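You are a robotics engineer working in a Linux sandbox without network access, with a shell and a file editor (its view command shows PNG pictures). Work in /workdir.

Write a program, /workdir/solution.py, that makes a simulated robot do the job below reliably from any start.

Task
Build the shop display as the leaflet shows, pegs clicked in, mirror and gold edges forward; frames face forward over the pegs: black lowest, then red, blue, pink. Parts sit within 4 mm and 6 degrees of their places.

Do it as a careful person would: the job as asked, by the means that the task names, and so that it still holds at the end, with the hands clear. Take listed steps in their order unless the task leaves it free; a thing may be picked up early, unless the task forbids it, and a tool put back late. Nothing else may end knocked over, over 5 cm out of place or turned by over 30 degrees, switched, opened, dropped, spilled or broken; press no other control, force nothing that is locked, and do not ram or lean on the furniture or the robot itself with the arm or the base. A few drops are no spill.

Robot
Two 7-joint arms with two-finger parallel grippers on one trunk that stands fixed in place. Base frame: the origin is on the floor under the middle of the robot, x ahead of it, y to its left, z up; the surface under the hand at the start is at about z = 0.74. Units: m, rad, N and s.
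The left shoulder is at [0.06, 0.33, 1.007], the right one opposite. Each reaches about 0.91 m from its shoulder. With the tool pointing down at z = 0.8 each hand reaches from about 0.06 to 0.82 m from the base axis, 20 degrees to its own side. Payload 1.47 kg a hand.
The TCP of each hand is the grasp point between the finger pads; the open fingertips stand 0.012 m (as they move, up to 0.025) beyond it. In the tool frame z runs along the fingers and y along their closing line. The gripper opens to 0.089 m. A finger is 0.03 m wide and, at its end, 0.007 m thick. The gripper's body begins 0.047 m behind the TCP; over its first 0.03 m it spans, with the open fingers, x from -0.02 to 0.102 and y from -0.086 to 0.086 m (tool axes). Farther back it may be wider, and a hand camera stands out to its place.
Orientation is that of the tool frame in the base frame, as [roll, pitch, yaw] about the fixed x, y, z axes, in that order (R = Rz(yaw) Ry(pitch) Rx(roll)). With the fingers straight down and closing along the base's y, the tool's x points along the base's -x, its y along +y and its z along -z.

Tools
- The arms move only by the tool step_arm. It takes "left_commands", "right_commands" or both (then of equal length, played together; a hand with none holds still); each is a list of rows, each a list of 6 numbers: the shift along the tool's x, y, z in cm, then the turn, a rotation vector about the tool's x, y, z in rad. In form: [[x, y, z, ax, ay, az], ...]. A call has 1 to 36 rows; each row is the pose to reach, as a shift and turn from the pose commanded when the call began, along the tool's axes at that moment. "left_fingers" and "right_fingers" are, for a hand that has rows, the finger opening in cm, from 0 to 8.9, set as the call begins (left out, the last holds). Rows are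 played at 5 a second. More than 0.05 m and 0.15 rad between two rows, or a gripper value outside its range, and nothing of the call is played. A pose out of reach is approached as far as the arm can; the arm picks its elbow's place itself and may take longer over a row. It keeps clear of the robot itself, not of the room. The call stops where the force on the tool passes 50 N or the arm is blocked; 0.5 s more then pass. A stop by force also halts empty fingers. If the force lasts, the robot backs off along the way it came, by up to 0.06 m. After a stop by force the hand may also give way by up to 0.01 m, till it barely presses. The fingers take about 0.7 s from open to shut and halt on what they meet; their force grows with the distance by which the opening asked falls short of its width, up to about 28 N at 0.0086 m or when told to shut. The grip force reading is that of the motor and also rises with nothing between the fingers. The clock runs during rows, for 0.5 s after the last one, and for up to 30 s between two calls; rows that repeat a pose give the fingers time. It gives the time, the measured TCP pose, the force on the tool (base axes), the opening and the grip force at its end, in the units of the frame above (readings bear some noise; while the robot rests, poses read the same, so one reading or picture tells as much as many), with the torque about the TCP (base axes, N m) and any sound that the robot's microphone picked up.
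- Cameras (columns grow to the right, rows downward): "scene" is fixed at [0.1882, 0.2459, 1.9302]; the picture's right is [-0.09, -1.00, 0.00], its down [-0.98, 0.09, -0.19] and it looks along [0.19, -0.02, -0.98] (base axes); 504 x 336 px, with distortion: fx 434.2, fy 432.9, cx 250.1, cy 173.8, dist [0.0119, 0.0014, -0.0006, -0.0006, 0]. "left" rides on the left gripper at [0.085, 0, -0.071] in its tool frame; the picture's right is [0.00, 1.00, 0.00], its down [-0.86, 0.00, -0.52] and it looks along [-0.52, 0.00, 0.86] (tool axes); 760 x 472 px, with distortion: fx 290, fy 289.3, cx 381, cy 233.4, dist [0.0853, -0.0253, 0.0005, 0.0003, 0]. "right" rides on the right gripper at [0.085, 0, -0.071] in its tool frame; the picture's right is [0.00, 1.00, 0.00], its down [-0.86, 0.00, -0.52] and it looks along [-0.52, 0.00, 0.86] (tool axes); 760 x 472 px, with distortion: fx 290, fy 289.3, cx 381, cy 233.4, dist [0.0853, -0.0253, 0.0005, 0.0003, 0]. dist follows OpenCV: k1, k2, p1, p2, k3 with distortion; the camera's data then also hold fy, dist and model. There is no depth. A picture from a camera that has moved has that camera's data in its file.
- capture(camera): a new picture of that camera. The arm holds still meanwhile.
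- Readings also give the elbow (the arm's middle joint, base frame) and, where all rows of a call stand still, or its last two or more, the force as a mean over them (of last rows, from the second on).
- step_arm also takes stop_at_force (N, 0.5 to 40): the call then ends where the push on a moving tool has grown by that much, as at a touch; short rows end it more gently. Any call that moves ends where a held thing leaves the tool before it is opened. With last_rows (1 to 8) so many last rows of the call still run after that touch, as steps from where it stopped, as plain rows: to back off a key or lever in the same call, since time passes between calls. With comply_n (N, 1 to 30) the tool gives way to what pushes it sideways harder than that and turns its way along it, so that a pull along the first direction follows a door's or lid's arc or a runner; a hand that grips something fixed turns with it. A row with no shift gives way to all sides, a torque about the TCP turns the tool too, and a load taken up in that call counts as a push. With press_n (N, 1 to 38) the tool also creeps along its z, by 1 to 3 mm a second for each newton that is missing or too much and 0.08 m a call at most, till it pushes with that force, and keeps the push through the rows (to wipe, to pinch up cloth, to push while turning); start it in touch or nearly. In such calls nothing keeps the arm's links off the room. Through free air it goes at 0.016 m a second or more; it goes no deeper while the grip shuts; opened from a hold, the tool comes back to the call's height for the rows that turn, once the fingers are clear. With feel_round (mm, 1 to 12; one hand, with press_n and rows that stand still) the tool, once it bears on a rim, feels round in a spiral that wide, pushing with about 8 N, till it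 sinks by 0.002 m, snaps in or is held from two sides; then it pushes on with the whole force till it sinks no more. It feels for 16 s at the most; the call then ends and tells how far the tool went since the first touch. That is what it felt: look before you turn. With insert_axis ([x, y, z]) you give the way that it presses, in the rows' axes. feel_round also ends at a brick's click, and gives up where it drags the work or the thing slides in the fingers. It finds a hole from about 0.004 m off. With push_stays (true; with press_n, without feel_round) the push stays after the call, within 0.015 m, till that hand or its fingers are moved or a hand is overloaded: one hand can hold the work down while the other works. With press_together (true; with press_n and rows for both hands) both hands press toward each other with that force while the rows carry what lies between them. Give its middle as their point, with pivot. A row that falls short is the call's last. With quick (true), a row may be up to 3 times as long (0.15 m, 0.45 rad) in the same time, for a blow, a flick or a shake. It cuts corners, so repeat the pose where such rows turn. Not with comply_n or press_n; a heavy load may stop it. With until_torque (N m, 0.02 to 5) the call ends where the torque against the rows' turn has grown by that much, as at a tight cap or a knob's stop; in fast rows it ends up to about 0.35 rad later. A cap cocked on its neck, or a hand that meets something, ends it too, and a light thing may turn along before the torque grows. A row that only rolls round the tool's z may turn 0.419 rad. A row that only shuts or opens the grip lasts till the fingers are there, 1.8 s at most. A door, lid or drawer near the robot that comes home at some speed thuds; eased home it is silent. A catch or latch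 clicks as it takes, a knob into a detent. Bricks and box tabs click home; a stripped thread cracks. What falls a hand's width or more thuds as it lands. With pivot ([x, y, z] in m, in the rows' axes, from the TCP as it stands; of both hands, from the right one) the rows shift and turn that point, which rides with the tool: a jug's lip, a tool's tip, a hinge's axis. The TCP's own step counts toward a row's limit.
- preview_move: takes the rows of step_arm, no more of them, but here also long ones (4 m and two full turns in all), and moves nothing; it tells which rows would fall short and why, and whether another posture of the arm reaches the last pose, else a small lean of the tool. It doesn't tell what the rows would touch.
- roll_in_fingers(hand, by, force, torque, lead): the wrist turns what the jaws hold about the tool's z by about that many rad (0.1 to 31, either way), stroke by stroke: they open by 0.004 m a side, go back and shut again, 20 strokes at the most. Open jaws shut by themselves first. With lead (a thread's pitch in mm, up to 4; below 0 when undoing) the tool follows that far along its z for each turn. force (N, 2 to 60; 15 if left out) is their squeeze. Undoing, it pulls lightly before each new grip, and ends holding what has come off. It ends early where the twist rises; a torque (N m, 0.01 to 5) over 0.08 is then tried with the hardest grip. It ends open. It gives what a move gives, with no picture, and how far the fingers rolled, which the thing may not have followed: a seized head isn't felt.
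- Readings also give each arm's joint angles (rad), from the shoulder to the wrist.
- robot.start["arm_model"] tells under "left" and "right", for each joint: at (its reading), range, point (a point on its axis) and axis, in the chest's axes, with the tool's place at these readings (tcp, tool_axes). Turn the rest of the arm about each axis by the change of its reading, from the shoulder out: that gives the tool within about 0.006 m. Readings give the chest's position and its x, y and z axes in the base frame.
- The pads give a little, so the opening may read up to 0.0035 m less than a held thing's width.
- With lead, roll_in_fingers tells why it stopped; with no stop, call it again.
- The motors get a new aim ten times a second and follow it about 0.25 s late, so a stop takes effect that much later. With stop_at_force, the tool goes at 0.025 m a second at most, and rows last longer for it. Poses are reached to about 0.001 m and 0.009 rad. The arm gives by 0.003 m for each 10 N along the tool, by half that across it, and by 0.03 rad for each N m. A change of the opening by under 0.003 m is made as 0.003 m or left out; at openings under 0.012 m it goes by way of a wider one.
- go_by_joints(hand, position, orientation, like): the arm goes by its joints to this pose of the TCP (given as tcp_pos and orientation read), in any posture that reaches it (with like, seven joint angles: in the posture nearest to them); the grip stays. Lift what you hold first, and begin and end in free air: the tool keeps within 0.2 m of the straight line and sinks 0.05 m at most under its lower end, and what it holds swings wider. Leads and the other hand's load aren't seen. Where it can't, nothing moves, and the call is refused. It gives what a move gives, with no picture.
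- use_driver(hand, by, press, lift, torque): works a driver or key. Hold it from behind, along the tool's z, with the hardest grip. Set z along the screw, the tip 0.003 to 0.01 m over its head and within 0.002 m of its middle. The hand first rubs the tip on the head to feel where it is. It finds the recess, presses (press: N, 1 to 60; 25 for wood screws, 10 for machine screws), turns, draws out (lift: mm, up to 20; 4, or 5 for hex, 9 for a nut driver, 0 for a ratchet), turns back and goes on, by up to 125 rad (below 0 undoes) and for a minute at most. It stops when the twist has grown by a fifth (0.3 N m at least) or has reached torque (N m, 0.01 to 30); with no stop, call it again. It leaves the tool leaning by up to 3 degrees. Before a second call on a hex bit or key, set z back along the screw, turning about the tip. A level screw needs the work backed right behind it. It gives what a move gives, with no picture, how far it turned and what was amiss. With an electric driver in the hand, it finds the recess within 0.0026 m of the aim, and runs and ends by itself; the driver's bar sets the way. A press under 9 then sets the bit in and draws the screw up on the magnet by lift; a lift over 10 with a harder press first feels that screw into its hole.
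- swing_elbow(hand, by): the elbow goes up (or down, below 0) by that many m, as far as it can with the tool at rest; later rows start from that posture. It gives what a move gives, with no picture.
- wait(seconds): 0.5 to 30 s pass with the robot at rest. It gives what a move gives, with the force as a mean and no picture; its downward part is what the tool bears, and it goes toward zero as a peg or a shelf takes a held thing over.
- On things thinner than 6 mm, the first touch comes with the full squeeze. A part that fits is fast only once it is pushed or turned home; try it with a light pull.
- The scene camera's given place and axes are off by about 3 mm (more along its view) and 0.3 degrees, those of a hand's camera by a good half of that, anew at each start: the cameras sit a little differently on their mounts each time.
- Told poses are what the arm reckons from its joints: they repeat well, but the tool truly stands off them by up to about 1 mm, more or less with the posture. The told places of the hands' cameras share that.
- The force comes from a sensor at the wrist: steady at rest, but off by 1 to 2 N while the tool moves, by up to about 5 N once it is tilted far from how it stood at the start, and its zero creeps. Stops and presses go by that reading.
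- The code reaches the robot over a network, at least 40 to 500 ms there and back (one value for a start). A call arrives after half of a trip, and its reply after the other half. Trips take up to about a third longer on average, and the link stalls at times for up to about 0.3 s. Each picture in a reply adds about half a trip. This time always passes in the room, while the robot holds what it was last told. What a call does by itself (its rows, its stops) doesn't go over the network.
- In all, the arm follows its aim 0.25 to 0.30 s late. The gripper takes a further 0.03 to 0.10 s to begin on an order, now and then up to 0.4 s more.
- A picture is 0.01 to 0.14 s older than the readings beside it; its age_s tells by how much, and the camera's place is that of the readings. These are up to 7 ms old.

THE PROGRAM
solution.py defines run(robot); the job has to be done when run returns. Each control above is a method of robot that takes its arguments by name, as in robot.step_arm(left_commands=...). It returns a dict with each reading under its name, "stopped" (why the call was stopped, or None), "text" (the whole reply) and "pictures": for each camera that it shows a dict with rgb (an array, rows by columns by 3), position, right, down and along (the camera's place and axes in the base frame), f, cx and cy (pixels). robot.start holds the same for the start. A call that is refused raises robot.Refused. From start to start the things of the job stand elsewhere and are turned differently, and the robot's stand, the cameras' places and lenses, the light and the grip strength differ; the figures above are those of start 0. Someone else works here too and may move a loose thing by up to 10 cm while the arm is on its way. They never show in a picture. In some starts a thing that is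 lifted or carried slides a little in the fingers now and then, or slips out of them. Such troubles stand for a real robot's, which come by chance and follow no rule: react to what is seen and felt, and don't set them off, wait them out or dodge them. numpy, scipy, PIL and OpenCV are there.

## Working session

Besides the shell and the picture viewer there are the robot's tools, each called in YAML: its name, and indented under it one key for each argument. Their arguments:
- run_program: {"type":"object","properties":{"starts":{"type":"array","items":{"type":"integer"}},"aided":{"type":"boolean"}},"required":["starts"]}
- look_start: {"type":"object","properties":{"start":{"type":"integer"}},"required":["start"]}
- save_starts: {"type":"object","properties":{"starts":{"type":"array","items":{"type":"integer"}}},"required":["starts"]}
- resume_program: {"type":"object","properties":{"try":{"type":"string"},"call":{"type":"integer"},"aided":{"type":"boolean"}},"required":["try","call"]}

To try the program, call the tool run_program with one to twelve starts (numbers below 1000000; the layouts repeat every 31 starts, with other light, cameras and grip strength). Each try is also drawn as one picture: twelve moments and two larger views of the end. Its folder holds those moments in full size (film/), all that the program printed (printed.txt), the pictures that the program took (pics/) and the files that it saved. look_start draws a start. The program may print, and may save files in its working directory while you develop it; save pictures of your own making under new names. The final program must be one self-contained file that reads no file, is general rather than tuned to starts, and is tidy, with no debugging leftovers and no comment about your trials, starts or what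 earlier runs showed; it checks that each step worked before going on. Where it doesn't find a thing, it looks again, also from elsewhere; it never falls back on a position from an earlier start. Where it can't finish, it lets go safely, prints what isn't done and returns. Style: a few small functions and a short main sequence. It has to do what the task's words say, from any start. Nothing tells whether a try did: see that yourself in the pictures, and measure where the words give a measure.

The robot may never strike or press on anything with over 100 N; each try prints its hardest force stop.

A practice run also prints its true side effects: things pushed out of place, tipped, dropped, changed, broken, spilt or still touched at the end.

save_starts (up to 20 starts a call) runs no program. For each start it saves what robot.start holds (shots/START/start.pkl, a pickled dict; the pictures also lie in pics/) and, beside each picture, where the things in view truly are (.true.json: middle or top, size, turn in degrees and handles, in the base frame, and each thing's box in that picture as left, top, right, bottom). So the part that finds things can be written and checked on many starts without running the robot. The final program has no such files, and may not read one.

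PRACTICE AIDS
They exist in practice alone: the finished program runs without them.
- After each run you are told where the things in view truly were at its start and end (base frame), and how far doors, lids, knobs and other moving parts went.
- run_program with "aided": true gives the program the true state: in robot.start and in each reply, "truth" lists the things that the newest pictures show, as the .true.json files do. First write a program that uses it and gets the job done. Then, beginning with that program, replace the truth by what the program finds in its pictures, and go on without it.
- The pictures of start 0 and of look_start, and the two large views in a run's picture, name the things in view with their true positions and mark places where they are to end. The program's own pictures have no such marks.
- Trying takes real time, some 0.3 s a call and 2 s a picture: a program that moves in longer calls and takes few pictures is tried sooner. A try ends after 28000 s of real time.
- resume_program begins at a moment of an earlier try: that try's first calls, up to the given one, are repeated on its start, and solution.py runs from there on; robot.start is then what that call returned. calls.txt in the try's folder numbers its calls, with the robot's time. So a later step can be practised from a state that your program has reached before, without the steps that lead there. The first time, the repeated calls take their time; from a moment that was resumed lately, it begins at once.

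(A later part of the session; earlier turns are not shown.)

run_program:
  starts: [47,32,49,50,52,54,55,56,57,58,59,60]
  aided: true

```text
start 47: the program ran to its end; ended at 1466 s after 579 calls; force stops 0; side effects: none; picture: runs/029_start47/film.png
truly, at the start (base frame, m): display plinth middle [0.724, 0.166, 0.75], turned -92.0 degrees; stepped side panel middle [0.664, 0.353, 0.819], turned -1.0 degrees; stepped side panel middle [0.664, 0.305, 0.819], turned -1.0 degrees; display shelf middle [0.603, 0.489, 0.754], turned -64.0 degrees; display frame middle [0.63, -0.118, 0.763], turned 0.0 degrees; display shelf middle [0.673, 0.524, 0.754], turned -64.0 degrees; display frame middle [0.518, -0.18, 0.763], turned -97.0 degrees; display shelf middle [0.743, 0.558, 0.754], turned -64.0 degrees; display frame middle [0.816, -0.203, 0.763], turned -62.0 degrees; display shelf middle [0.813, 0.593, 0.754], turned -64.0 degrees; display frame middle [0.674, -0.217, 0.763], turned -91.0 degrees; mirror panel middle [0.699, 0.013, 0.8], turned 0.0 degrees; header sign middle [0.699, -0.023, 0.766], turned 0.0 degrees; name plate middle [0.699, -0.059, 0.763], turned 0.0 degrees; nose peg middle [0.56, -0.211, 0.746], turned 1.0 degrees; nose peg middle [0.451, -0.164, 0.746], turned -37.0 degrees
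truly, at the end (base frame, m): display plinth middle [0.658, 0.159, 0.75], turned -100.0 degrees; stepped side panel middle [0.681, 0.234, 0.823], turned -10.0 degrees; stepped side panel middle [0.653, 0.08, 0.823], turned -10.0 degrees; display shelf middle [0.582, 0.173, 0.784], turned -101.0 degrees; display frame middle [0.574, 0.175, 0.81], turned -101.0 degrees; display shelf middle [0.631, 0.164, 0.812], turned 79.0 degrees; display frame middle [0.624, 0.166, 0.838], turned -101.0 degrees; display shelf middle [0.681, 0.155, 0.84], turned -101.0 degrees; display frame middle [0.673, 0.158, 0.866], turned -101.0 degrees; display shelf middle [0.73, 0.146, 0.868], turned -101.0 degrees; display frame middle [0.722, 0.148, 0.894], turned -100.0 degrees; mirror panel middle [0.766, 0.139, 0.92], turned -101.0 degrees; header sign middle [0.766, 0.14, 0.984], turned 80.0 degrees; name plate middle [0.544, 0.18, 0.767], turned 80.0 degrees; nose peg middle [0.719, 0.148, 0.877], turned -97.0 degrees; nose peg middle [0.571, 0.175, 0.793], turned 50.0 degrees
the peg is not where it was
the hands can not get at the shelf
the hands can not get at the shelf
the hands can not get at the shelf
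the hands can not get at the shelf
the hands can not get at the shelf
the hands can not get at the shelf
the shelf slipped out of the fingers
not done: peg
clock 1466 calls 579 cpu 205

start 32: the program ran to its end; ended at 1068 s after 463 calls; force stops 0; side effects: none; picture: runs/029_start32/film.png
truly, at the start (base frame, m): display plinth middle [0.479, 0.133, 0.75], turned -95.0 degrees; stepped side panel middle [0.608, 0.356, 0.819], turned 6.0 degrees; stepped side panel middle [0.613, 0.308, 0.819], turned 6.0 degrees; display shelf middle [0.463, 0.567, 0.754], turned -103.0 degrees; display frame middle [0.521, -0.322, 0.763], turned -173.0 degrees; display shelf middle [0.539, 0.55, 0.754], turned -103.0 degrees; display frame middle [0.38, -0.242, 0.763], turned -85.0 degrees; display shelf middle [0.616, 0.533, 0.754], turned -103.0 degrees; display frame middle [0.65, -0.215, 0.763], turned -79.0 degrees; display shelf middle [0.692, 0.516, 0.754], turned -103.0 degrees; display frame middle [0.432, -0.194, 0.763], turned -91.0 degrees; mirror panel middle [0.595, -0.004, 0.8], turned 0.0 degrees; header sign middle [0.716, 0.16, 0.76], turned -146.0 degrees; name plate middle [0.595, -0.076, 0.763], turned 0.0 degrees; nose peg middle [0.556, -0.161, 0.746], turned 142.0 degrees; nose peg middle [0.499, -0.117, 0.746], turned 2.0 degrees
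truly, at the end (base frame, m): display plinth middle [0.479, 0.133, 0.75], turned -95.0 degrees; stepped side panel middle [0.481, 0.055, 0.823], turned -5.0 degrees; stepped side panel middle [0.495, 0.21, 0.823], turned -5.0 degrees; display shelf middle [0.402, 0.14, 0.784], turned -95.0 degrees; display frame middle [0.393, 0.141, 0.81], turned -95.0 degrees; display shelf middle [0.451, 0.136, 0.812], turned -95.0 degrees; display frame middle [0.443, 0.136, 0.838], turned -95.0 degrees; display shelf middle [0.501, 0.131, 0.84], turned -95.0 degrees; display frame middle [0.494, 0.132, 0.866], turned -95.0 degrees; display shelf middle [0.551, 0.126, 0.868], turned -95.0 degrees; display frame middle [0.542, 0.129, 0.894], turned -95.0 degrees; mirror panel middle [0.588, 0.123, 0.92], turned -95.0 degrees; header sign middle [0.588, 0.123, 0.984], turned 84.0 degrees; name plate middle [0.363, 0.144, 0.767], turned -95.0 degrees; nose peg middle [0.49, 0.132, 0.849], turned 82.0 degrees; nose peg middle [0.441, 0.137, 0.821], turned 60.0 degrees
the peg is not where it was
the display is built
clock 1068 calls 463 cpu 124

start 49: the program ran to its end; ended at 1223 s after 526 calls; force stops 0; side effects: none; picture: runs/029_start49/film.png
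truly, at the start (base frame, m): display plinth middle [0.563, 0.3, 0.75], turned -90.0 degrees; stepped side panel middle [0.584, 0.491, 0.819], turned 0.0 degrees; stepped side panel middle [0.583, 0.443, 0.819], turned 0.0 degrees; display shelf middle [0.485, 0.694, 0.754], turned -103.0 degrees; display frame middle [0.578, -0.113, 0.763], turned -118.0 degrees; display shelf middle [0.561, 0.676, 0.754], turned -103.0 degrees; display frame middle [0.429, -0.066, 0.763], turned -85.0 degrees; display shelf middle [0.637, 0.658, 0.754], turned -103.0 degrees; display frame middle [0.677, -0.085, 0.763], turned -96.0 degrees; display shelf middle [0.712, 0.64, 0.754], turned -103.0 degrees; display frame middle [0.51, -0.105, 0.763], turned -86.0 degrees; mirror panel middle [0.552, 0.161, 0.8], turned 3.0 degrees; header sign middle [0.739, 0.13, 0.76], turned 141.0 degrees; name plate middle [0.556, 0.089, 0.763], turned 3.0 degrees; nose peg middle [0.359, 0.398, 0.746], turned 82.0 degrees; nose peg middle [0.381, -0.094, 0.746], turned -163.0 degrees
truly, at the end (base frame, m): display plinth middle [0.563, 0.3, 0.75], turned -90.0 degrees; stepped side panel middle [0.572, 0.378, 0.823], turned 0.0 degrees; stepped side panel middle [0.572, 0.222, 0.823], turned 0.0 degrees; display shelf middle [0.486, 0.3, 0.784], turned -90.0 degrees; display frame middle [0.478, 0.299, 0.81], turned -91.0 degrees; display shelf middle [0.535, 0.3, 0.812], turned -90.0 degrees; display frame middle [0.528, 0.301, 0.838], turned -90.0 degrees; display shelf middle [0.586, 0.3, 0.84], turned -90.0 degrees; display frame middle [0.578, 0.3, 0.866], turned -90.0 degrees; display shelf middle [0.636, 0.3, 0.868], turned -90.0 degrees; display frame middle [0.628, 0.301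, 0.894], turned -91.0 degrees; mirror panel middle [0.672, 0.3, 0.92], turned -90.0 degrees; header sign middle [0.672, 0.3, 0.984], turned -90.0 degrees; name plate middle [0.447, 0.3, 0.767], turned -90.0 degrees; nose peg middle [0.625, 0.3, 0.877], turned 28.0 degrees; nose peg middle [0.524, 0.3, 0.821], turned 150.0 degrees
truly, parts that move: right temple turns from 0 (shut) to 90 (open) degrees: 0.2 at the start, 0.2 to 0.4 on the way, 0.4 at the end
the pink frame slipped out of the fingers
the display is built
clock 1223 calls 526 cpu 122

start 50: the program ran to its end; ended at 1421 s after 552 calls; force stops 0; side effects: none; picture: runs/029_start50/film.png
truly, at the start (base frame, m): display plinth middle [0.598, 0.088, 0.75], turned 97.0 degrees; stepped side panel middle [0.588, 0.29, 0.819], turned 1.0 degrees; stepped side panel middle [0.589, 0.242, 0.819], turned 1.0 degrees; display shelf middle [0.416, 0.416, 0.754], turned -71.0 degrees; display frame middle [0.561, -0.236, 0.763], turned 99.0 degrees; display shelf middle [0.49, 0.441, 0.754], turned -71.0 degrees; display frame middle [0.41, -0.282, 0.763], turned -96.0 degrees; display shelf middle [0.564, 0.466, 0.754], turned -71.0 degrees; display frame middle [0.626, -0.231, 0.763], turned -92.0 degrees; display shelf middle [0.638, 0.491, 0.754], turned -71.0 degrees; display frame middle [0.505, -0.279, 0.763], turned -75.0 degrees; mirror panel middle [0.595, -0.054, 0.8], turned 0.0 degrees; header sign middle [0.366, 0.068, 0.76], turned -86.0 degrees; name plate middle [0.595, -0.126, 0.763], turned 0.0 degrees; nose peg middle [0.813, -0.101, 0.746], turned 86.0 degrees; nose peg middle [0.451, -0.184, 0.746], turned 92.0 degrees
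truly, at the end (base frame, m): display plinth middle [0.598, 0.088, 0.75], turned 97.0 degrees; stepped side panel middle [0.58, 0.164, 0.823], turned -173.0 degrees; stepped side panel middle [0.598, 0.009, 0.823], turned -173.0 degrees; display shelf middle [0.675, 0.097, 0.784], turned 97.0 degrees; display frame middle [0.682, 0.097, 0.81], turned 96.0 degrees; display shelf middle [0.625, 0.09, 0.812], turned 97.0 degrees; display frame middle [0.632, 0.092, 0.838], turned 96.0 degrees; display shelf middle [0.575, 0.085, 0.84], turned 97.0 degrees; display frame middle [0.583, 0.086, 0.866], turned 97.0 degrees; display shelf middle [0.526, 0.079, 0.868], turned 97.0 degrees; display frame middle [0.533, 0.08, 0.894], turned 96.0 degrees; mirror panel middle [0.49, 0.075, 0.92], turned 97.0 degrees; header sign middle [0.49, 0.074, 0.984], turned 97.0 degrees; name plate middle [0.713, 0.101, 0.767], turned -83.0 degrees; nose peg middle [0.536, 0.08, 0.877], turned -59.0 degrees; nose peg middle [0.685, 0.098, 0.793], turned -24.0 degrees
the peg is not where it was
the red frame does not sit right
the display is built
clock 1421 calls 552 cpu 133

start 52: the program ran to its end; ended at 1202 s after 496 calls; force stops 0; side effects: none; picture: runs/029_start52/film.png
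truly, at the start (base frame, m): display plinth middle [0.463, 0.15, 0.75], turned -90.0 degrees; stepped side panel middle [0.494, 0.338, 0.819], turned -4.0 degrees; stepped side panel middle [0.49, 0.29, 0.819], turned -4.0 degrees; display shelf middle [0.384, 0.47, 0.754], turned -74.0 degrees; display frame middle [0.5, -0.197, 0.763], turned -98.0 degrees; display shelf middle [0.459, 0.491, 0.754], turned -74.0 degrees; display frame middle [0.343, -0.239, 0.763], turned -86.0 degrees; display shelf middle [0.534, 0.513, 0.754], turned -74.0 degrees; display frame middle [0.687, -0.168, 0.763], turned -84.0 degrees; display shelf middle [0.609, 0.534, 0.754], turned -74.0 degrees; display frame middle [0.392, -0.195, 0.763], turned -99.0 degrees; mirror panel middle [0.532, 0.003, 0.8], turned -2.0 degrees; header sign middle [0.531, -0.033, 0.766], turned -2.0 degrees; name plate middle [0.53, -0.069, 0.763], turned -2.0 degrees; nose peg middle [0.64, 0.189, 0.746], turned -109.0 degrees; nose peg middle [0.296, -0.147, 0.746], turned -39.0 degrees
truly, at the end (base frame, m): display plinth middle [0.463, 0.15, 0.75], turned -90.0 degrees; stepped side panel middle [0.472, 0.228, 0.823], turned 0.0 degrees; stepped side panel middle [0.472, 0.072, 0.823], turned 0.0 degrees; display shelf middle [0.386, 0.15, 0.784], turned -90.0 degrees; display frame middle [0.378, 0.151, 0.81], turned -90.0 degrees; display shelf middle [0.436, 0.15, 0.812], turned -90.0 degrees; display frame middle [0.426, 0.149, 0.838], turned -90.0 degrees; display shelf middle [0.486, 0.15, 0.84], turned -90.0 degrees; display frame middle [0.478, 0.149, 0.866], turned -90.0 degrees; display shelf middle [0.536, 0.15, 0.868], turned -90.0 degrees; display frame middle [0.527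, 0.149, 0.894], turned -90.0 degrees; mirror panel middle [0.572, 0.15, 0.92], turned -90.0 degrees; header sign middle [0.572, 0.15, 0.984], turned 90.0 degrees; name plate middle [0.347, 0.15, 0.767], turned -90.0 degrees; nose peg middle [0.525, 0.15, 0.877], turned 46.0 degrees; nose peg middle [0.425, 0.15, 0.821], turned -143.0 degrees
the peg is not where it was
the peg is not where it was
the display is built
clock 1201 calls 496 cpu 147

start 54: the program ran to its end; ended at 1143 s after 489 calls; force stops 0; side effects: none; picture: runs/029_start54/film.png
truly, at the start (base frame, m): display plinth middle [0.612, 0.175, 0.75], turned 89.0 degrees; stepped side panel middle [0.535, 0.413, 0.819], turned 0.0 degrees; stepped side panel middle [0.534, 0.365, 0.819], turned 0.0 degrees; display shelf middle [0.443, 0.577, 0.754], turned -93.0 degrees; display frame middle [0.679, -0.135, 0.763], turned 67.0 degrees; display shelf middle [0.521, 0.573, 0.754], turned -93.0 degrees; display frame middle [0.342, -0.146, 0.763], turned -88.0 degrees; display shelf middle [0.599, 0.569, 0.754], turned -93.0 degrees; display frame middle [0.604, -0.16, 0.763], turned -93.0 degrees; display shelf middle [0.677, 0.564, 0.754], turned -93.0 degrees; display frame middle [0.433, -0.139, 0.763], turned -121.0 degrees; mirror panel middle [0.519, 0.031, 0.8], turned -4.0 degrees; header sign middle [0.517, -0.005, 0.766], turned -4.0 degrees; name plate middle [0.515, -0.041, 0.763], turned -4.0 degrees; nose peg middle [0.381, -0.237, 0.746], turned -89.0 degrees; nose peg middle [0.301, -0.104, 0.746], turned -178.0 degrees
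truly, at the end (base frame, m): display plinth middle [0.612, 0.175, 0.75], turned 89.0 degrees; stepped side panel middle [0.601, 0.097, 0.823], turned 179.0 degrees; stepped side panel middle [0.605, 0.253, 0.823], turned 179.0 degrees; display shelf middle [0.689, 0.173, 0.784], turned 89.0 degrees; display frame middle [0.698, 0.173, 0.81], turned 89.0 degrees; display shelf middle [0.639, 0.174, 0.812], turned 89.0 degrees; display frame middle [0.648, 0.174, 0.838], turned 89.0 degrees; display shelf middle [0.59, 0.176, 0.84], turned 89.0 degrees; display frame middle [0.598, 0.176, 0.866], turned 89.0 degrees; display shelf middle [0.539, 0.177, 0.868], turned 89.0 degrees; display frame middle [0.547, 0.176, 0.894], turned 88.0 degrees; mirror panel middle [0.503, 0.177, 0.92], turned 88.0 degrees; header sign middle [0.503, 0.177, 0.984], turned -92.0 degrees; name plate middle [0.728, 0.172, 0.767], turned 89.0 degrees; nose peg middle [0.7, 0.173, 0.793], turned -150.0 degrees; nose peg middle [0.601, 0.175, 0.849], turned -164.0 degrees
the peg is not where it was
the peg is not where it was
the display is built
clock 1143 calls 489 cpu 113

start 55: the program ran to its end; ended at 1076 s after 473 calls; force stops 0; side effects: none; picture: runs/029_start55/film.png
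truly, at the start (base frame, m): display plinth middle [0.481, 0.293, 0.75], turned -81.0 degrees; stepped side panel middle [0.543, 0.511, 0.819], turned -6.0 degrees; stepped side panel middle [0.538, 0.463, 0.819], turned -6.0 degrees; display shelf middle [0.375, 0.662, 0.754], turned -88.0 degrees; display frame middle [0.403, -0.13, 0.763], turned 91.0 degrees; display shelf middle [0.453, 0.665, 0.754], turned -88.0 degrees; display frame middle [0.318, 0.009, 0.763], turned -101.0 degrees; display shelf middle [0.531, 0.667, 0.754], turned -88.0 degrees; display frame middle [0.597, -0.076, 0.763], turned -93.0 degrees; display shelf middle [0.609, 0.67, 0.754], turned -88.0 degrees; display frame middle [0.46, -0.059, 0.763], turned -76.0 degrees; mirror panel middle [0.562, 0.126, 0.8], turned -6.0 degrees; header sign middle [0.725, 0.308, 0.76], turned -72.0 degrees; name plate middle [0.554, 0.054, 0.763], turned -6.0 degrees; nose peg middle [0.408, -0.033, 0.746], turned 12.0 degrees; nose peg middle [0.716, 0.108, 0.746], turned -176.0 degrees
truly, at the end (base frame, m): display plinth middle [0.481, 0.293, 0.75], turned -81.0 degrees; stepped side panel middle [0.477, 0.372, 0.823], turned 9.0 degrees; stepped side panel middle [0.501, 0.217, 0.823], turned 9.0 degrees; display shelf middle [0.404, 0.281, 0.784], turned -81.0 degrees; display frame middle [0.396, 0.279, 0.81], turned -81.0 degrees; display shelf middle [0.453, 0.289, 0.812], turned -81.0 degrees; display frame middle [0.446, 0.288, 0.838], turned -82.0 degrees; display shelf middle [0.502, 0.296, 0.84], turned -81.0 degrees; display frame middle [0.496, 0.296, 0.866], turned -83.0 degrees; display shelf middle [0.552, 0.304, 0.868], turned -81.0 degrees; display frame middle [0.544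, 0.303, 0.894], turned -81.0 degrees; mirror panel middle [0.588, 0.309, 0.92], turned -81.0 degrees; header sign middle [0.588, 0.309, 0.984], turned 99.0 degrees; name plate middle [0.366, 0.275, 0.767], turned -81.0 degrees; nose peg middle [0.442, 0.287, 0.821], turned 113.0 degrees; nose peg middle [0.492, 0.295, 0.849], turned -166.0 degrees
truly, parts that move: right temple turns from 0 (shut) to 90 (open) degrees: 0 at the start, 0 to 0 on the way, 0 at the end; left temple turns from 8 (shut) to 90 (open) degrees: 8 at the start, 8 to 8 on the way, 8 at the end
the peg is not where it was
the display is built
clock 1076 calls 473 cpu 110

start 56: the program ran to its end; ended at 1133 s after 512 calls; force stops 0; side effects: none; picture: runs/029_start56/film.png
truly, at the start (base frame, m): display plinth middle [0.563, 0.25, 0.75], turned -90.0 degrees; stepped side panel middle [0.631, 0.453, 0.819], turned 4.0 degrees; stepped side panel middle [0.634, 0.405, 0.819], turned 4.0 degrees; display shelf middle [0.39, 0.61, 0.754], turned -88.0 degrees; display frame middle [0.761, -0.011, 0.763], turned 11.0 degrees; display shelf middle [0.468, 0.612, 0.754], turned -88.0 degrees; display frame middle [0.412, -0.122, 0.763], turned -85.0 degrees; display shelf middle [0.546, 0.615, 0.754], turned -88.0 degrees; display frame middle [0.718, -0.114, 0.763], turned -105.0 degrees; display shelf middle [0.624, 0.617, 0.754], turned -88.0 degrees; display frame middle [0.492, -0.091, 0.763], turned -111.0 degrees; mirror panel middle [0.572, 0.11, 0.8], turned 2.0 degrees; header sign middle [0.78, 0.171, 0.76], turned 141.0 degrees; name plate middle [0.574, 0.038, 0.763], turned 2.0 degrees; nose peg middle [0.398, 0.255, 0.746], turned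 23.0 degrees; nose peg middle [0.474, -0.202, 0.746], turned -78.0 degrees
truly, at the end (base frame, m): display plinth middle [0.563, 0.25, 0.75], turned -90.0 degrees; stepped side panel middle [0.572, 0.172, 0.823], turned 0.0 degrees; stepped side panel middle [0.572, 0.328, 0.823], turned 0.0 degrees; display shelf middle [0.486, 0.25, 0.784], turned -90.0 degrees; display frame middle [0.478, 0.25, 0.81], turned -90.0 degrees; display shelf middle [0.536, 0.25, 0.812], turned -90.0 degrees; display frame middle [0.528, 0.249, 0.838], turned -90.0 degrees; display shelf middle [0.586, 0.25, 0.84], turned -90.0 degrees; display frame middle [0.577, 0.25, 0.866], turned -90.0 degrees; display shelf middle [0.636, 0.25, 0.868], turned -90.0 degrees; display frame middle [0.627, 0.25, 0.894], turned -90.0 degrees; mirror panel middle [0.672, 0.25, 0.92], turned -90.0 degrees; header sign middle [0.672, 0.251, 0.984], turned -90.0 degrees; name plate middle [0.447, 0.25, 0.767], turned -90.0 degrees; nose peg middle [0.575, 0.25, 0.849], turned 29.0 degrees; nose peg middle [0.525, 0.25, 0.821], turned 128.0 degrees
truly, parts that move: left temple turns from 8 (shut) to 90 (open) degrees: 8 at the start, 8 to 8 on the way, 8 at the end; right temple turns from 0 (shut) to 90 (open) degrees: 0 at the start, 0 to 0.2 on the way, 0.1 at the end
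the peg is not where it was
the peg slipped out of the fingers
the display is built
clock 1133 calls 512 cpu 131

start 57: the program ran to its end; ended at 1572 s after 598 calls; force stops 1, the hardest at 55 N; side effects: none; picture: runs/029_start57/film.png
truly, at the start (base frame, m): display plinth middle [0.563, 0.25, 0.75], turned -90.0 degrees; stepped side panel middle [0.654, 0.441, 0.819], turned 2.0 degrees; stepped side panel middle [0.656, 0.393, 0.819], turned 2.0 degrees; display shelf middle [0.497, 0.623, 0.754], turned -90.0 degrees; display frame middle [0.874, 0.136, 0.763], turned 93.0 degrees; display shelf middle [0.575, 0.623, 0.754], turned -90.0 degrees; display frame middle [0.386, -0.115, 0.763], turned -78.0 degrees; display shelf middle [0.653, 0.622, 0.754], turned -90.0 degrees; display frame middle [0.663, -0.128, 0.763], turned -68.0 degrees; display shelf middle [0.731, 0.622, 0.754], turned -90.0 degrees; display frame middle [0.463, -0.118, 0.763], turned -86.0 degrees; mirror panel middle [0.595, 0.102, 0.8], turned -3.0 degrees; header sign middle [0.405, 0.237, 0.76], turned -96.0 degrees; name plate middle [0.591, 0.03, 0.763], turned -3.0 degrees; nose peg middle [0.595, -0.039, 0.746], turned 12.0 degrees; nose peg middle [0.354, 0.152, 0.746], turned 6.0 degrees
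truly, at the end (base frame, m): display plinth middle [0.563, 0.25, 0.75], turned -90.0 degrees; stepped side panel middle [0.572, 0.172, 0.823], turned 0.0 degrees; stepped side panel middle [0.572, 0.328, 0.823], turned 0.0 degrees; display shelf middle [0.486, 0.25, 0.784], turned -90.0 degrees; display frame middle [0.478, 0.249, 0.81], turned -90.0 degrees; display shelf middle [0.536, 0.25, 0.812], turned -90.0 degrees; display frame middle [0.529, 0.25, 0.838], turned -92.0 degrees; display shelf middle [0.585, 0.25, 0.84], turned -90.0 degrees; display frame middle [0.578, 0.251, 0.866], turned -91.0 degrees; display shelf middle [0.635, 0.25, 0.868], turned -90.0 degrees; display frame middle [0.627, 0.251, 0.894], turned -90.0 degrees; mirror panel middle [0.672, 0.25, 0.92], turned -90.0 degrees; header sign middle [0.672, 0.249, 0.984], turned -90.0 degrees; name plate middle [0.447, 0.25, 0.767], turned -90.0 degrees; nose peg middle [0.624, 0.25, 0.877], turned -1.0 degrees; nose peg middle [0.475, 0.25, 0.793], turned 118.0 degrees
the peg is not where it was
the peg is not where it was
the black frame does not go into its place
the display is built
clock 1572 calls 598 cpu 178

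start 58: the program ran to its end; ended at 1052 s after 479 calls; force stops 0; side effects: none; picture: runs/029_start58/film.png
truly, at the start (base frame, m): display plinth middle [0.518, 0.201, 0.75], turned -85.0 degrees; stepped side panel middle [0.532, 0.392, 0.819], turned -1.0 degrees; stepped side panel middle [0.531, 0.344, 0.819], turned -1.0 degrees; display shelf middle [0.431, 0.578, 0.754], turned -90.0 degrees; display frame middle [0.523, -0.123, 0.763], turned 81.0 degrees; display shelf middle [0.509, 0.578, 0.754], turned -90.0 degrees; display frame middle [0.335, -0.135, 0.763], turned -94.0 degrees; display shelf middle [0.587, 0.579, 0.754], turned -90.0 degrees; display frame middle [0.594, -0.15, 0.763], turned -97.0 degrees; display shelf middle [0.665, 0.579, 0.754], turned -90.0 degrees; display frame middle [0.464, -0.156, 0.763], turned -94.0 degrees; mirror panel middle [0.537, 0.054, 0.8], turned -2.0 degrees; header sign middle [0.767, 0.005, 0.76], turned 89.0 degrees; name plate middle [0.535, -0.018, 0.763], turned -2.0 degrees; nose peg middle [0.343, 0.21, 0.746], turned 10.0 degrees; nose peg middle [0.3, 0.162, 0.746], turned -172.0 degrees
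truly, at the end (base frame, m): display plinth middle [0.518, 0.201, 0.75], turned -85.0 degrees; stepped side panel middle [0.521, 0.279, 0.823], turned 5.0 degrees; stepped side panel middle [0.533, 0.124, 0.823], turned 5.0 degrees; display shelf middle [0.441, 0.195, 0.784], turned -85.0 degrees; display frame middle [0.434, 0.194, 0.81], turned -86.0 degrees; display shelf middle [0.49, 0.199, 0.812], turned -85.0 degrees; display frame middle [0.482, 0.198, 0.838], turned -85.0 degrees; display shelf middle [0.54, 0.202, 0.84], turned -85.0 degrees; display frame middle [0.532, 0.203, 0.866], turned -86.0 degrees; display shelf middle [0.59, 0.207, 0.868], turned -85.0 degrees; display frame middle [0.582, 0.206, 0.894], turned -86.0 degrees; mirror panel middle [0.627, 0.21, 0.92], turned -85.0 degrees; header sign middle [0.626, 0.21, 0.984], turned 95.0 degrees; name plate middle [0.402, 0.192, 0.767], turned -85.0 degrees; nose peg middle [0.529, 0.202, 0.849], turned -70.0 degrees; nose peg middle [0.43, 0.194, 0.793], turned 155.0 degrees
the peg is not where it was
the peg is not where it was
the display is built
clock 1052 calls 479 cpu 136

start 59: the program ran to its end; ended at 1123 s after 452 calls; force stops 0; side effects: none; picture: runs/029_start59/film.png
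truly, at the start (base frame, m): display plinth middle [0.487, 0.185, 0.75], turned -95.0 degrees; stepped side panel middle [0.573, 0.398, 0.819], turned 5.0 degrees; stepped side panel middle [0.577, 0.351, 0.819], turned 5.0 degrees; display shelf middle [0.371, 0.539, 0.754], turned -69.0 degrees; display frame middle [0.516, -0.221, 0.763], turned 95.0 degrees; display shelf middle [0.444, 0.567, 0.754], turned -69.0 degrees; display frame middle [0.361, -0.168, 0.763], turned -83.0 degrees; display shelf middle [0.517, 0.595, 0.754], turned -69.0 degrees; display frame middle [0.689, -0.158, 0.763], turned -82.0 degrees; display shelf middle [0.59, 0.623, 0.754], turned -69.0 degrees; display frame middle [0.476, -0.186, 0.763], turned -90.0 degrees; mirror panel middle [0.545, 0.046, 0.8], turned 0.0 degrees; header sign middle [0.792, 0.118, 0.76], turned 79.0 degrees; name plate middle [0.545, -0.026, 0.763], turned 0.0 degrees; nose peg middle [0.601, -0.111, 0.746], turned -57.0 degrees; nose peg middle [0.426, -0.209, 0.746], turned 178.0 degrees
truly, at the end (base frame, m): display plinth middle [0.487, 0.185, 0.75], turned -95.0 degrees; stepped side panel middle [0.489, 0.106, 0.823], turned -5.0 degrees; stepped side panel middle [0.503, 0.262, 0.823], turned -5.0 degrees; display shelf middle [0.41, 0.191, 0.784], turned -95.0 degrees; display frame middle [0.402, 0.191, 0.81], turned -95.0 degrees; display shelf middle [0.46, 0.187, 0.812], turned -95.0 degrees; display frame middle [0.452, 0.187, 0.838], turned -95.0 degrees; display shelf middle [0.509, 0.183, 0.84], turned -95.0 degrees; display frame middle [0.502, 0.184, 0.866], turned -95.0 degrees; display shelf middle [0.559, 0.178, 0.868], turned -95.0 degrees; display frame middle [0.551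, 0.18, 0.894], turned -95.0 degrees; mirror panel middle [0.596, 0.175, 0.92], turned -95.0 degrees; header sign middle [0.596, 0.175, 0.984], turned 85.0 degrees; name plate middle [0.372, 0.195, 0.767], turned 85.0 degrees; nose peg middle [0.498, 0.184, 0.849], turned 146.0 degrees; nose peg middle [0.449, 0.188, 0.821], turned -65.0 degrees
the display is built
clock 1122 calls 452 cpu 110

start 60: the program ran to its end; ended at 1112 s after 464 calls; force stops 0; side effects: none; picture: runs/029_start60/film.png
truly, at the start (base frame, m): display plinth middle [0.563, 0.2, 0.75], turned 87.0 degrees; stepped side panel middle [0.602, 0.394, 0.819], turned -6.0 degrees; stepped side panel middle [0.597, 0.346, 0.819], turned -6.0 degrees; display shelf middle [0.44, 0.611, 0.754], turned -107.0 degrees; display frame middle [0.483, -0.182, 0.763], turned -93.0 degrees; display shelf middle [0.515, 0.589, 0.754], turned -107.0 degrees; display frame middle [0.398, -0.191, 0.763], turned -96.0 degrees; display shelf middle [0.589, 0.566, 0.754], turned -107.0 degrees; display frame middle [0.581, -0.2, 0.763], turned -103.0 degrees; display shelf middle [0.664, 0.544, 0.754], turned -107.0 degrees; display frame middle [0.441, -0.156, 0.763], turned -95.0 degrees; mirror panel middle [0.561, 0.031, 0.8], turned -7.0 degrees; header sign middle [0.556, -0.005, 0.766], turned -7.0 degrees; name plate middle [0.551, -0.041, 0.763], turned -7.0 degrees; nose peg middle [0.397, 0.115, 0.746], turned -2.0 degrees; nose peg middle [0.344, 0.25, 0.746], turned 72.0 degrees
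truly, at the end (base frame, m): display plinth middle [0.563, 0.2, 0.75], turned 87.0 degrees; stepped side panel middle [0.55, 0.123, 0.823], turned 177.0 degrees; stepped side panel middle [0.558, 0.279, 0.823], turned 177.0 degrees; display shelf middle [0.64, 0.196, 0.784], turned 87.0 degrees; display frame middle [0.648, 0.195, 0.81], turned 87.0 degrees; display shelf middle [0.59, 0.199, 0.812], turned 87.0 degrees; display frame middle [0.599, 0.198, 0.838], turned 87.0 degrees; display shelf middle [0.54, 0.202, 0.84], turned 87.0 degrees; display frame middle [0.549, 0.201, 0.866], turned 86.0 degrees; display shelf middle [0.491, 0.204, 0.868], turned 87.0 degrees; display frame middle [0.498, 0.202, 0.894], turned 87.0 degrees; mirror panel middle [0.454, 0.206, 0.92], turned 87.0 degrees; header sign middle [0.454, 0.206, 0.984], turned 87.0 degrees; name plate middle [0.679, 0.194, 0.767], turned 87.0 degrees; nose peg middle [0.601, 0.198, 0.821], turned -152.0 degrees; nose peg middle [0.651, 0.196, 0.793], turned 176.0 degrees
the peg is not where it was
the peg is not where it was
the display is built
clock 1112 calls 464 cpu 116
```

```bash
cd /workdir; ls runs/029_start47 | head; grep -n "bring\|TROUBLE\|GAVE\|seek\|measure\|search_round\|draw \|choose_site" -A0 runs/029_start47/log.txt | cut -c1-150 | head -70
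```

```text
calls.txt
events.pkl
film
film.png
log.txt
pics
printed.txt
solution.py
91:    41 #18   choose_site 
--
105:    74 #21      TROUBLE the peg is not where it was
--
109:    74 #21      TROUBLE the hands can not get at the shelf
--
111:    74 #21   seek peg@(505 157 746)
--
122:    87 #25    search_round peg@(505 157 746) 0.16
--
146:   102 #29    measure peg@(505 157 746) (473 85 749) yaw 162.4 tilt 97.8
--
150:   102 #29   choose_site 
--
155:   102 #29      TROUBLE the hands can not get at the shelf
--
157:   102 #29  bring seat side panel (78 9 8)
--
246:   151 #47  bring seat side panel (-78 9 8)
--
332:   182 #65   choose_site 
--
337:   182 #65      TROUBLE the hands can not get at the shelf
--
340:   182 #65    draw dish@(534 238 747) (503 266 740) yaw -177.6 tilt 0.0
--
365:   217 #75   choose_site 
--
370:   217 #75      TROUBLE the hands can not get at the shelf
--
373:   217 #75    draw plinth@(724 166 750) (657 153 740) yaw -97.4 tilt 0.0
--
400:   244 #84   choose_site 
--
405:   244 #84      TROUBLE the hands can not get at the shelf
--
408:   244 #84    draw plinth@(664 154 750) (654 164 740) yaw -99.6 tilt 0.0
--
437:   273 #94   choose_site 
--
442:   273 #94      TROUBLE the hands can not get at the shelf
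--
444:   273 #94  bring seat shelf (0 -77 42)
--
534:   319 #114 bring seat shelf (0 -27 70)
--
556:   333 #121  step l n=6  -> (673.1 522.7 807.5) F(-0.1 -0.3 0.2) M(0.03 0.00 0.00) w18.1 stopped in row 6 (left hand): the held thing left the too
--
559:   336 #123  TROUBLE the shelf slipped out of the fingers
--
561:   336 #123 seek shelf@(673 523 743)
--
572:   348 #127  search_round shelf@(673 523 743) 0.16
--
597:   363 #131  measure shelf@(673 523 743) (673 523 756) yaw 116.5 tilt 179.3
--
600:   363 #131 bring seat shelf (0 -27 70)
--
719:   436 #164 bring seat shelf (0 23 98)
--
806:   474 #182 bring seat shelf (0 73 126)
--
825:   497 #190 bring seat shelf (0 73 126)
--
905:   526 #206 bring seat peg (0 -88 42)
--
984:   612 #233     step l n=5 press_n=5 feel_round=3 -> (571.9 176.3 817.3) F(-1.0 -0.8 1.3) M(0.13 -0.05 0.00) w12.7 stopped in row 5 (left hand): i
--
1005:   629 #245 bring seat peg (0 -38 70)
--
```

```bash
cd /workdir && grep -n "bring\|TROUBLE\|GAVE\|seek\|over 50\|force on the tool passed\|passes\|misfit" runs/029_start57/log.txt | sed -n '/black frame/,$p' | cut -c1-170 | head -70; grep -n "F([^)]*[2-9][0-9]\.[0-9]" runs/029_start57/log.txt | tail -5 | cut -c1-400
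```

```text
1338:   843 #356 bring seat black frame (0 -86 47)
1384:   891 #370   misfit 12.91 (0.4 0.1 41.3) (0.3 -0.0 -0.3)
1397:   894 #372   misfit 6.71 (1.3 -0.6 21.4) (-0.1 -0.0 0.5)
1420:   914 #377   misfit 1.22 (-0.9 1.2 3.6) (-0.0 0.1 -0.4)
1444:   933 #383   misfit 12.94 (-0.5 -1.4 41.4) (-0.1 -0.0 -0.1)
1457:   936 #385   misfit 6.64 (1.5 -0.1 21.2) (0.3 0.3 0.5)
1480:   954 #390   misfit 1.18 (-0.1 1.5 3.4) (-0.1 -0.0 -0.1)
1504:   972 #396   misfit 13.04 (-1.0 -0.6 41.7) (-0.2 -0.1 -0.5)
1517:   974 #398   misfit 6.68 (1.0 -1.0 21.3) (0.3 0.2 0.5)
1540:   993 #403   misfit 1.31 (-0.4 2.0 3.7) (0.3 0.2 -0.6)
1564:  1012 #409   misfit 13.09 (-1.2 -0.9 41.9) (0.3 0.2 0.0)
1577:  1014 #411   misfit 6.61 (1.3 -0.8 21.1) (-0.1 -0.2 0.4)
1600:  1033 #416   misfit 1.26 (0.5 1.5 3.7) (0.0 -0.1 -0.3)
1624:  1051 #422   misfit 12.98 (-0.3 -0.5 41.5) (0.1 -0.0 -0.3)
1637:  1053 #424   misfit 6.87 (-0.4 -1.2 21.9) (0.1 -0.0 0.5)
1660:  1074 #429   misfit 1.41 (0.1 0.3 4.5) (0.1 -0.0 -0.2)
1662:  1076 #430   TROUBLE the black frame does not go into its place
1670:  1083 #433    TROUBLE the black frame slipped out of the fingers
1671:  1083 #433 seek black frame@(555 554 769)
1804:  1200 #470 bring seat black frame (0 -86 47)
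1874:  1264 #494   misfit 12.64 (0.2 -1.3 40.4) (-0.7 4.5 1.3)
1887:  1267 #496   misfit 7.22 (-1.4 1.7 23.0) (-0.3 0.3 -0.1)
1910:  1282 #501   misfit 0.60 (1.6 0.2 -1.0) (0.8 0.3 -0.3)
1930:  1294 #506    misfit 0.30 (0.9 -0.0 0.3) (-0.2 -0.1 -0.4)
1932:  1294 #506 bring seat red frame (0 -36 75)
1968:  1321 #516   misfit 13.21 (0.8 -0.6 42.3) (-0.9 0.1 -0.4)
1981:  1324 #518   misfit 6.69 (0.0 -0.1 21.4) (-0.8 -0.3 -0.0)
2004:  1339 #523   misfit 0.39 (0.6 0.6 0.9) (1.2 1.1 -0.3)
2024:  1352 #528    misfit 0.71 (1.0 1.6 -1.3) (-0.2 0.6 -1.5)
2026:  1352 #528 bring seat blue frame (0 14 103)
2070:  1386 #541   misfit 13.06 (3.1 -1.1 41.7) (0.1 0.8 0.8)
2083:  1388 #543   misfit 6.54 (0.0 -0.4 20.9) (-1.4 -0.1 0.4)
2108:  1409 #549   misfit 0.38 (-0.5 0.7 0.8) (-0.1 0.2 -0.5)
2128:  1423 #554    misfit 0.47 (-0.1 1.1 -1.0) (-0.3 0.1 -1.1)
2130:  1423 #554 bring seat pink frame (0 64 131)
2165:  1442 #562   misfit 13.10 (0.1 -1.3 41.9) (-0.5 -0.1 0.5)
2178:  1444 #564   misfit 6.73 (0.5 0.5 21.5) (-0.4 0.3 -0.3)
2201:  1460 #569   misfit 0.20 (-0.4 -0.2 0.3) (0.1 0.8 0.5)
2221:  1472 #574    misfit 0.16 (-0.4 -0.3 0.1) (-0.4 0.5 -0.0)
2227:  1472 #574     TROUBLE the right hand found no way
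2232:  1479 #575     TROUBLE the right hand found no way
2234:  1479 #575    TROUBLE the left hand found no way
2236:  1479 #575    TROUBLE the left hand found no way
2239:  1490 #576    step l n=21  -> (556.7 254.0 1078.8) F(0.5 -3.5 -0.8) M(0.38 0.08 -0.03) w12.0 stopped in row 17 (right hand): the force on the tool passed its limit 
2241:  1492 #577    TROUBLE the left hand found no way
2244:  1492 #577     TROUBLE the right hand found no way
2277:  1529 #588    misfit 0.63 (1.3 1.3 -0.9) (0.0 0.4 0.3)
2295:  1542 #591    misfit 0.24 (0.1 0.1 -0.8) (0.2 -0.6 -0.2)
2311:  1549 #593    misfit 0.27 (0.8 0.2 -0.3) (-0.2 0.1 0.1)
2327:  1558 #595    misfit 0.67 (-0.0 2.1 -0.4) (0.1 -0.0 -1.4)
2343:  1564 #597    misfit 0.48 (-0.8 1.3 -0.2) (-0.1 -0.1 -1.5)
2354:  1564 #597    misfit 0.29 (-0.9 0.3 0.1) (-0.5 0.3 0.0)
979:   611 #262    step l n=1  -> (578.1 250.0 883.6) F(-5.4 0.1 26.2) w0.0 
980:   612 #263    step l n=1  -> (577.2 250.0 883.1) F(-5.0 0.5 25.5) SNAP w0.0 
1078:   720 #300    step l n=2  -> (627.1 248.9 912.0) F(-4.6 0.1 20.8) w0.0 
1079:   721 #301    step l n=2  -> (627.5 249.3 911.6) F(-5.0 -0.4 24.8) w0.0 
1080:   722 #302    step l n=1  -> (626.3 249.1 910.8) F(-5.9 -0.1 27.3) SNAP w0.0 
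```

```bash
cd /workdir && sed -n '2200,2275p' runs/029_start57/log.txt | cut -c1-330
```

```text
  1460 #569    = (626 250 871) yaw -90.2 tilt 0.0 
  1460 #569   misfit 0.20 (-0.4 -0.2 0.3) (0.1 0.8 0.5)
  1460 #569   let_go right
  1462 #570    step r n=2 fingers=2.0 -> (629.3 179.5 903.6) F(0.3 -0.4 -0.3) w20.0 
  1464 #571    step r n=5  -> (628.9 178.0 953.5) F(0.5 -0.3 -0.7) w20.0 
  1464 #571   = (626 250 871) yaw -90.2 tilt 0.0 
  1464 #572  picture right
  1464 #572  confirm seat pink frame (0 64 131) pink frame@(635 250 894)
  1464 #572   look_at 0.224
  1464 #572    park left
  1464 #572    move right (548 209 999) yaw -170.0 tilt 140.0
  1472 #573     step r n=26  -> (547.7 208.8 997.9) F(0.1 0.0 -0.4) w20.0  q(1.69 0.78 -1.07 1.56 0.70 0.53 -2.88)
  1472 #574    picture right
  1472 #574   sits_right seat pink frame (0 64 131) pink frame@(635 250 894)
  1472 #574    seat_pose seat pink frame (0 64 131)
  1472 #574     track plinth@(562 250 750) 0.004
  1472 #574      refit share 0.56 of 267 moved (-0.3 -0.2 -0.5) (-0.0 0.0 0.3) cpu 0.1
  1472 #574      =  (562 250 740) yaw -90.0 tilt 0.0 | est-true (-1.0 -0.4 -0.5) yaw -90.0 tilt 0
  1472 #574     fit share 0.65 of 201 moved (-0.5 0.0 -0.3) (0.0 -0.0 0.0) cpu 0.0
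  1472 #574     = (625 250 870) yaw -90.0 tilt 0.0 
  1472 #574    refit share 0.56 of 620 moved (-0.7 0.1 -0.7) (-0.3 0.5 -0.2) cpu 0.1
  1472 #574    misfit 0.16 (-0.4 -0.3 0.1) (-0.4 0.5 -0.0)
  1472 #574    = 1 (625 250 870) yaw -90.0 tilt 0.6 | est-true (0.4 -0.9 -0.4) yaw -90.0 tilt 0
  1472 #574 inspect 
  1472 #574  look_at 0.3
  1472 #574   park right
  1472 #574    move right (300 -620 1120) yaw 108.9 tilt 180.0
  1472 #574     TROUBLE the right hand found no way
  1472 #574    move right (548 209 1050) yaw -170.0 tilt 140.0
  1479 #575     step r n=6  -> (547.5 208.7 1050.1) F(0.0 -0.1 -0.4) w20.0 
  1479 #575    straighten right
  1479 #575    move right (300 -620 1120) yaw 108.9 tilt 180.0
  1479 #575     TROUBLE the right hand found no way
  1479 #575   move left (573 119 1014) yaw -115.5 tilt 150.5
  1479 #575    TROUBLE the left hand found no way
  1479 #575   move left (573 119 1094) yaw -115.5 tilt 150.5
  1479 #575    TROUBLE the left hand found no way
  1479 #575   park left
  1479 #575   move left (573 119 1014) yaw -115.5 tilt 150.5
  1490 #576    step l n=21  -> (556.7 254.0 1078.8) F(0.5 -3.5 -0.8) M(0.38 0.08 -0.03) w12.0 stopped in row 17 (right hand): the force on the tool passed its limit at 55 N (the readings are from after the stop) (hand on the other arm); the commanded pose is now the measured one q(2.60 -0.79 -1.64 1.20 -0.93 2.14 -1.15)
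  1492 #577    step l n=4  -> (513.3 395.8 1133.7) F(0.7 -0.9 1.4) w12.0 
  1492 #577    TROUBLE the left hand found no way
  1492 #577   park right
  1492 #577    move right (300 -620 1120) yaw 108.9 tilt 180.0
  1492 #577     TROUBLE the right hand found no way
  1492 #577    move right (548 209 1100) yaw -170.0 tilt 140.0
  1496 #578     step r n=6  -> (566.3 143.5 1061.9) F(0.2 0.2 -0.3) w20.0 
  1496 #578    straighten right
  1498 #579     go_b r n=0  -> (566.4 143.1 1062.0) F(0.2 -0.2 -0.7) w20.0 
  1498 #579    move right (300 -620 1120) yaw 108.9 tilt 180.0
  1504 #580     step r n=25  -> (299.9 -619.9 1119.9) F(0.2 0.0 -0.4) w20.0  q(0.42 -0.66 -0.87 1.90 -0.49 1.69 -2.30)
  1504 #580   straighten left
  1507 #581    go_b l n=0  -> (513.6 395.9 1132.7) F(0.1 -0.5 1.3) w12.0 
  1507 #581   move left (532 96 1020) yaw -103.4 tilt 149.8
  1510 #582    step l n=12  -> (532.1 96.0 1019.1) F(0.3 0.2 1.2) w12.0  q(1.05 0.42 -0.51 1.44 -0.27 1.58 -1.20)
  1510 #583   picture left
  1510 #583  look_at 0.3
  1510 #583   park right
  1510 #583   move left (518 435 978) yaw 109.1 tilt 136.5
  1520 #584    step l n=36  -> (517.6 434.8 977.1) F(-0.7 -0.4 2.0) w12.0  q(0.40 0.35 -1.10 1.87 0.92 1.64 0.92)
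  1520 #585   picture left
  1520 #585  look_at 0.3
  1520 #585   park right
  1520 #585   straighten left
  1526 #586    go_b l n=0  -> (517.5 435.2 976.6) F(-0.5 -0.3 1.7) w12.0 
  1526 #586   move left (535 248 1049) yaw 99.4 tilt 170.5
  1529 #587    step l n=11  -> (535.1 247.9 1048.1) F(0.0 -0.3 1.4) w12.0  q(1.14 -0.02 -0.89 1.84 -0.19 1.30 2.04)
  1529 #588   picture left
  1529 #588  confirm seat header (0 109 224) header@(671 250 984)
  1529 #588   sits_right seat header (0 109 224) header@(671 250 984)
  1529 #588    seat_pose seat header (0 109 224)
  1529 #588     track plinth@(562 250 750) 0.004
  1529 #588      refit share 0.47 of 750 moved (1.2 0.3 -0.7) (-0.0 0.0 -0.4) cpu 0.4
  1529 #588      =  (563 250 739) yaw -90.4 tilt 0.0 | est-true (0.1 -0.1 -0.7) yaw -90.0 tilt 0
  1529 #588     fit share 0.37 of 150 moved (0.5 -0.4 -0.1) (0.0 -0.0 0.0) cpu 0.0
  1529 #588     = (673 249 963) yaw -90.3 tilt 0.0 
```

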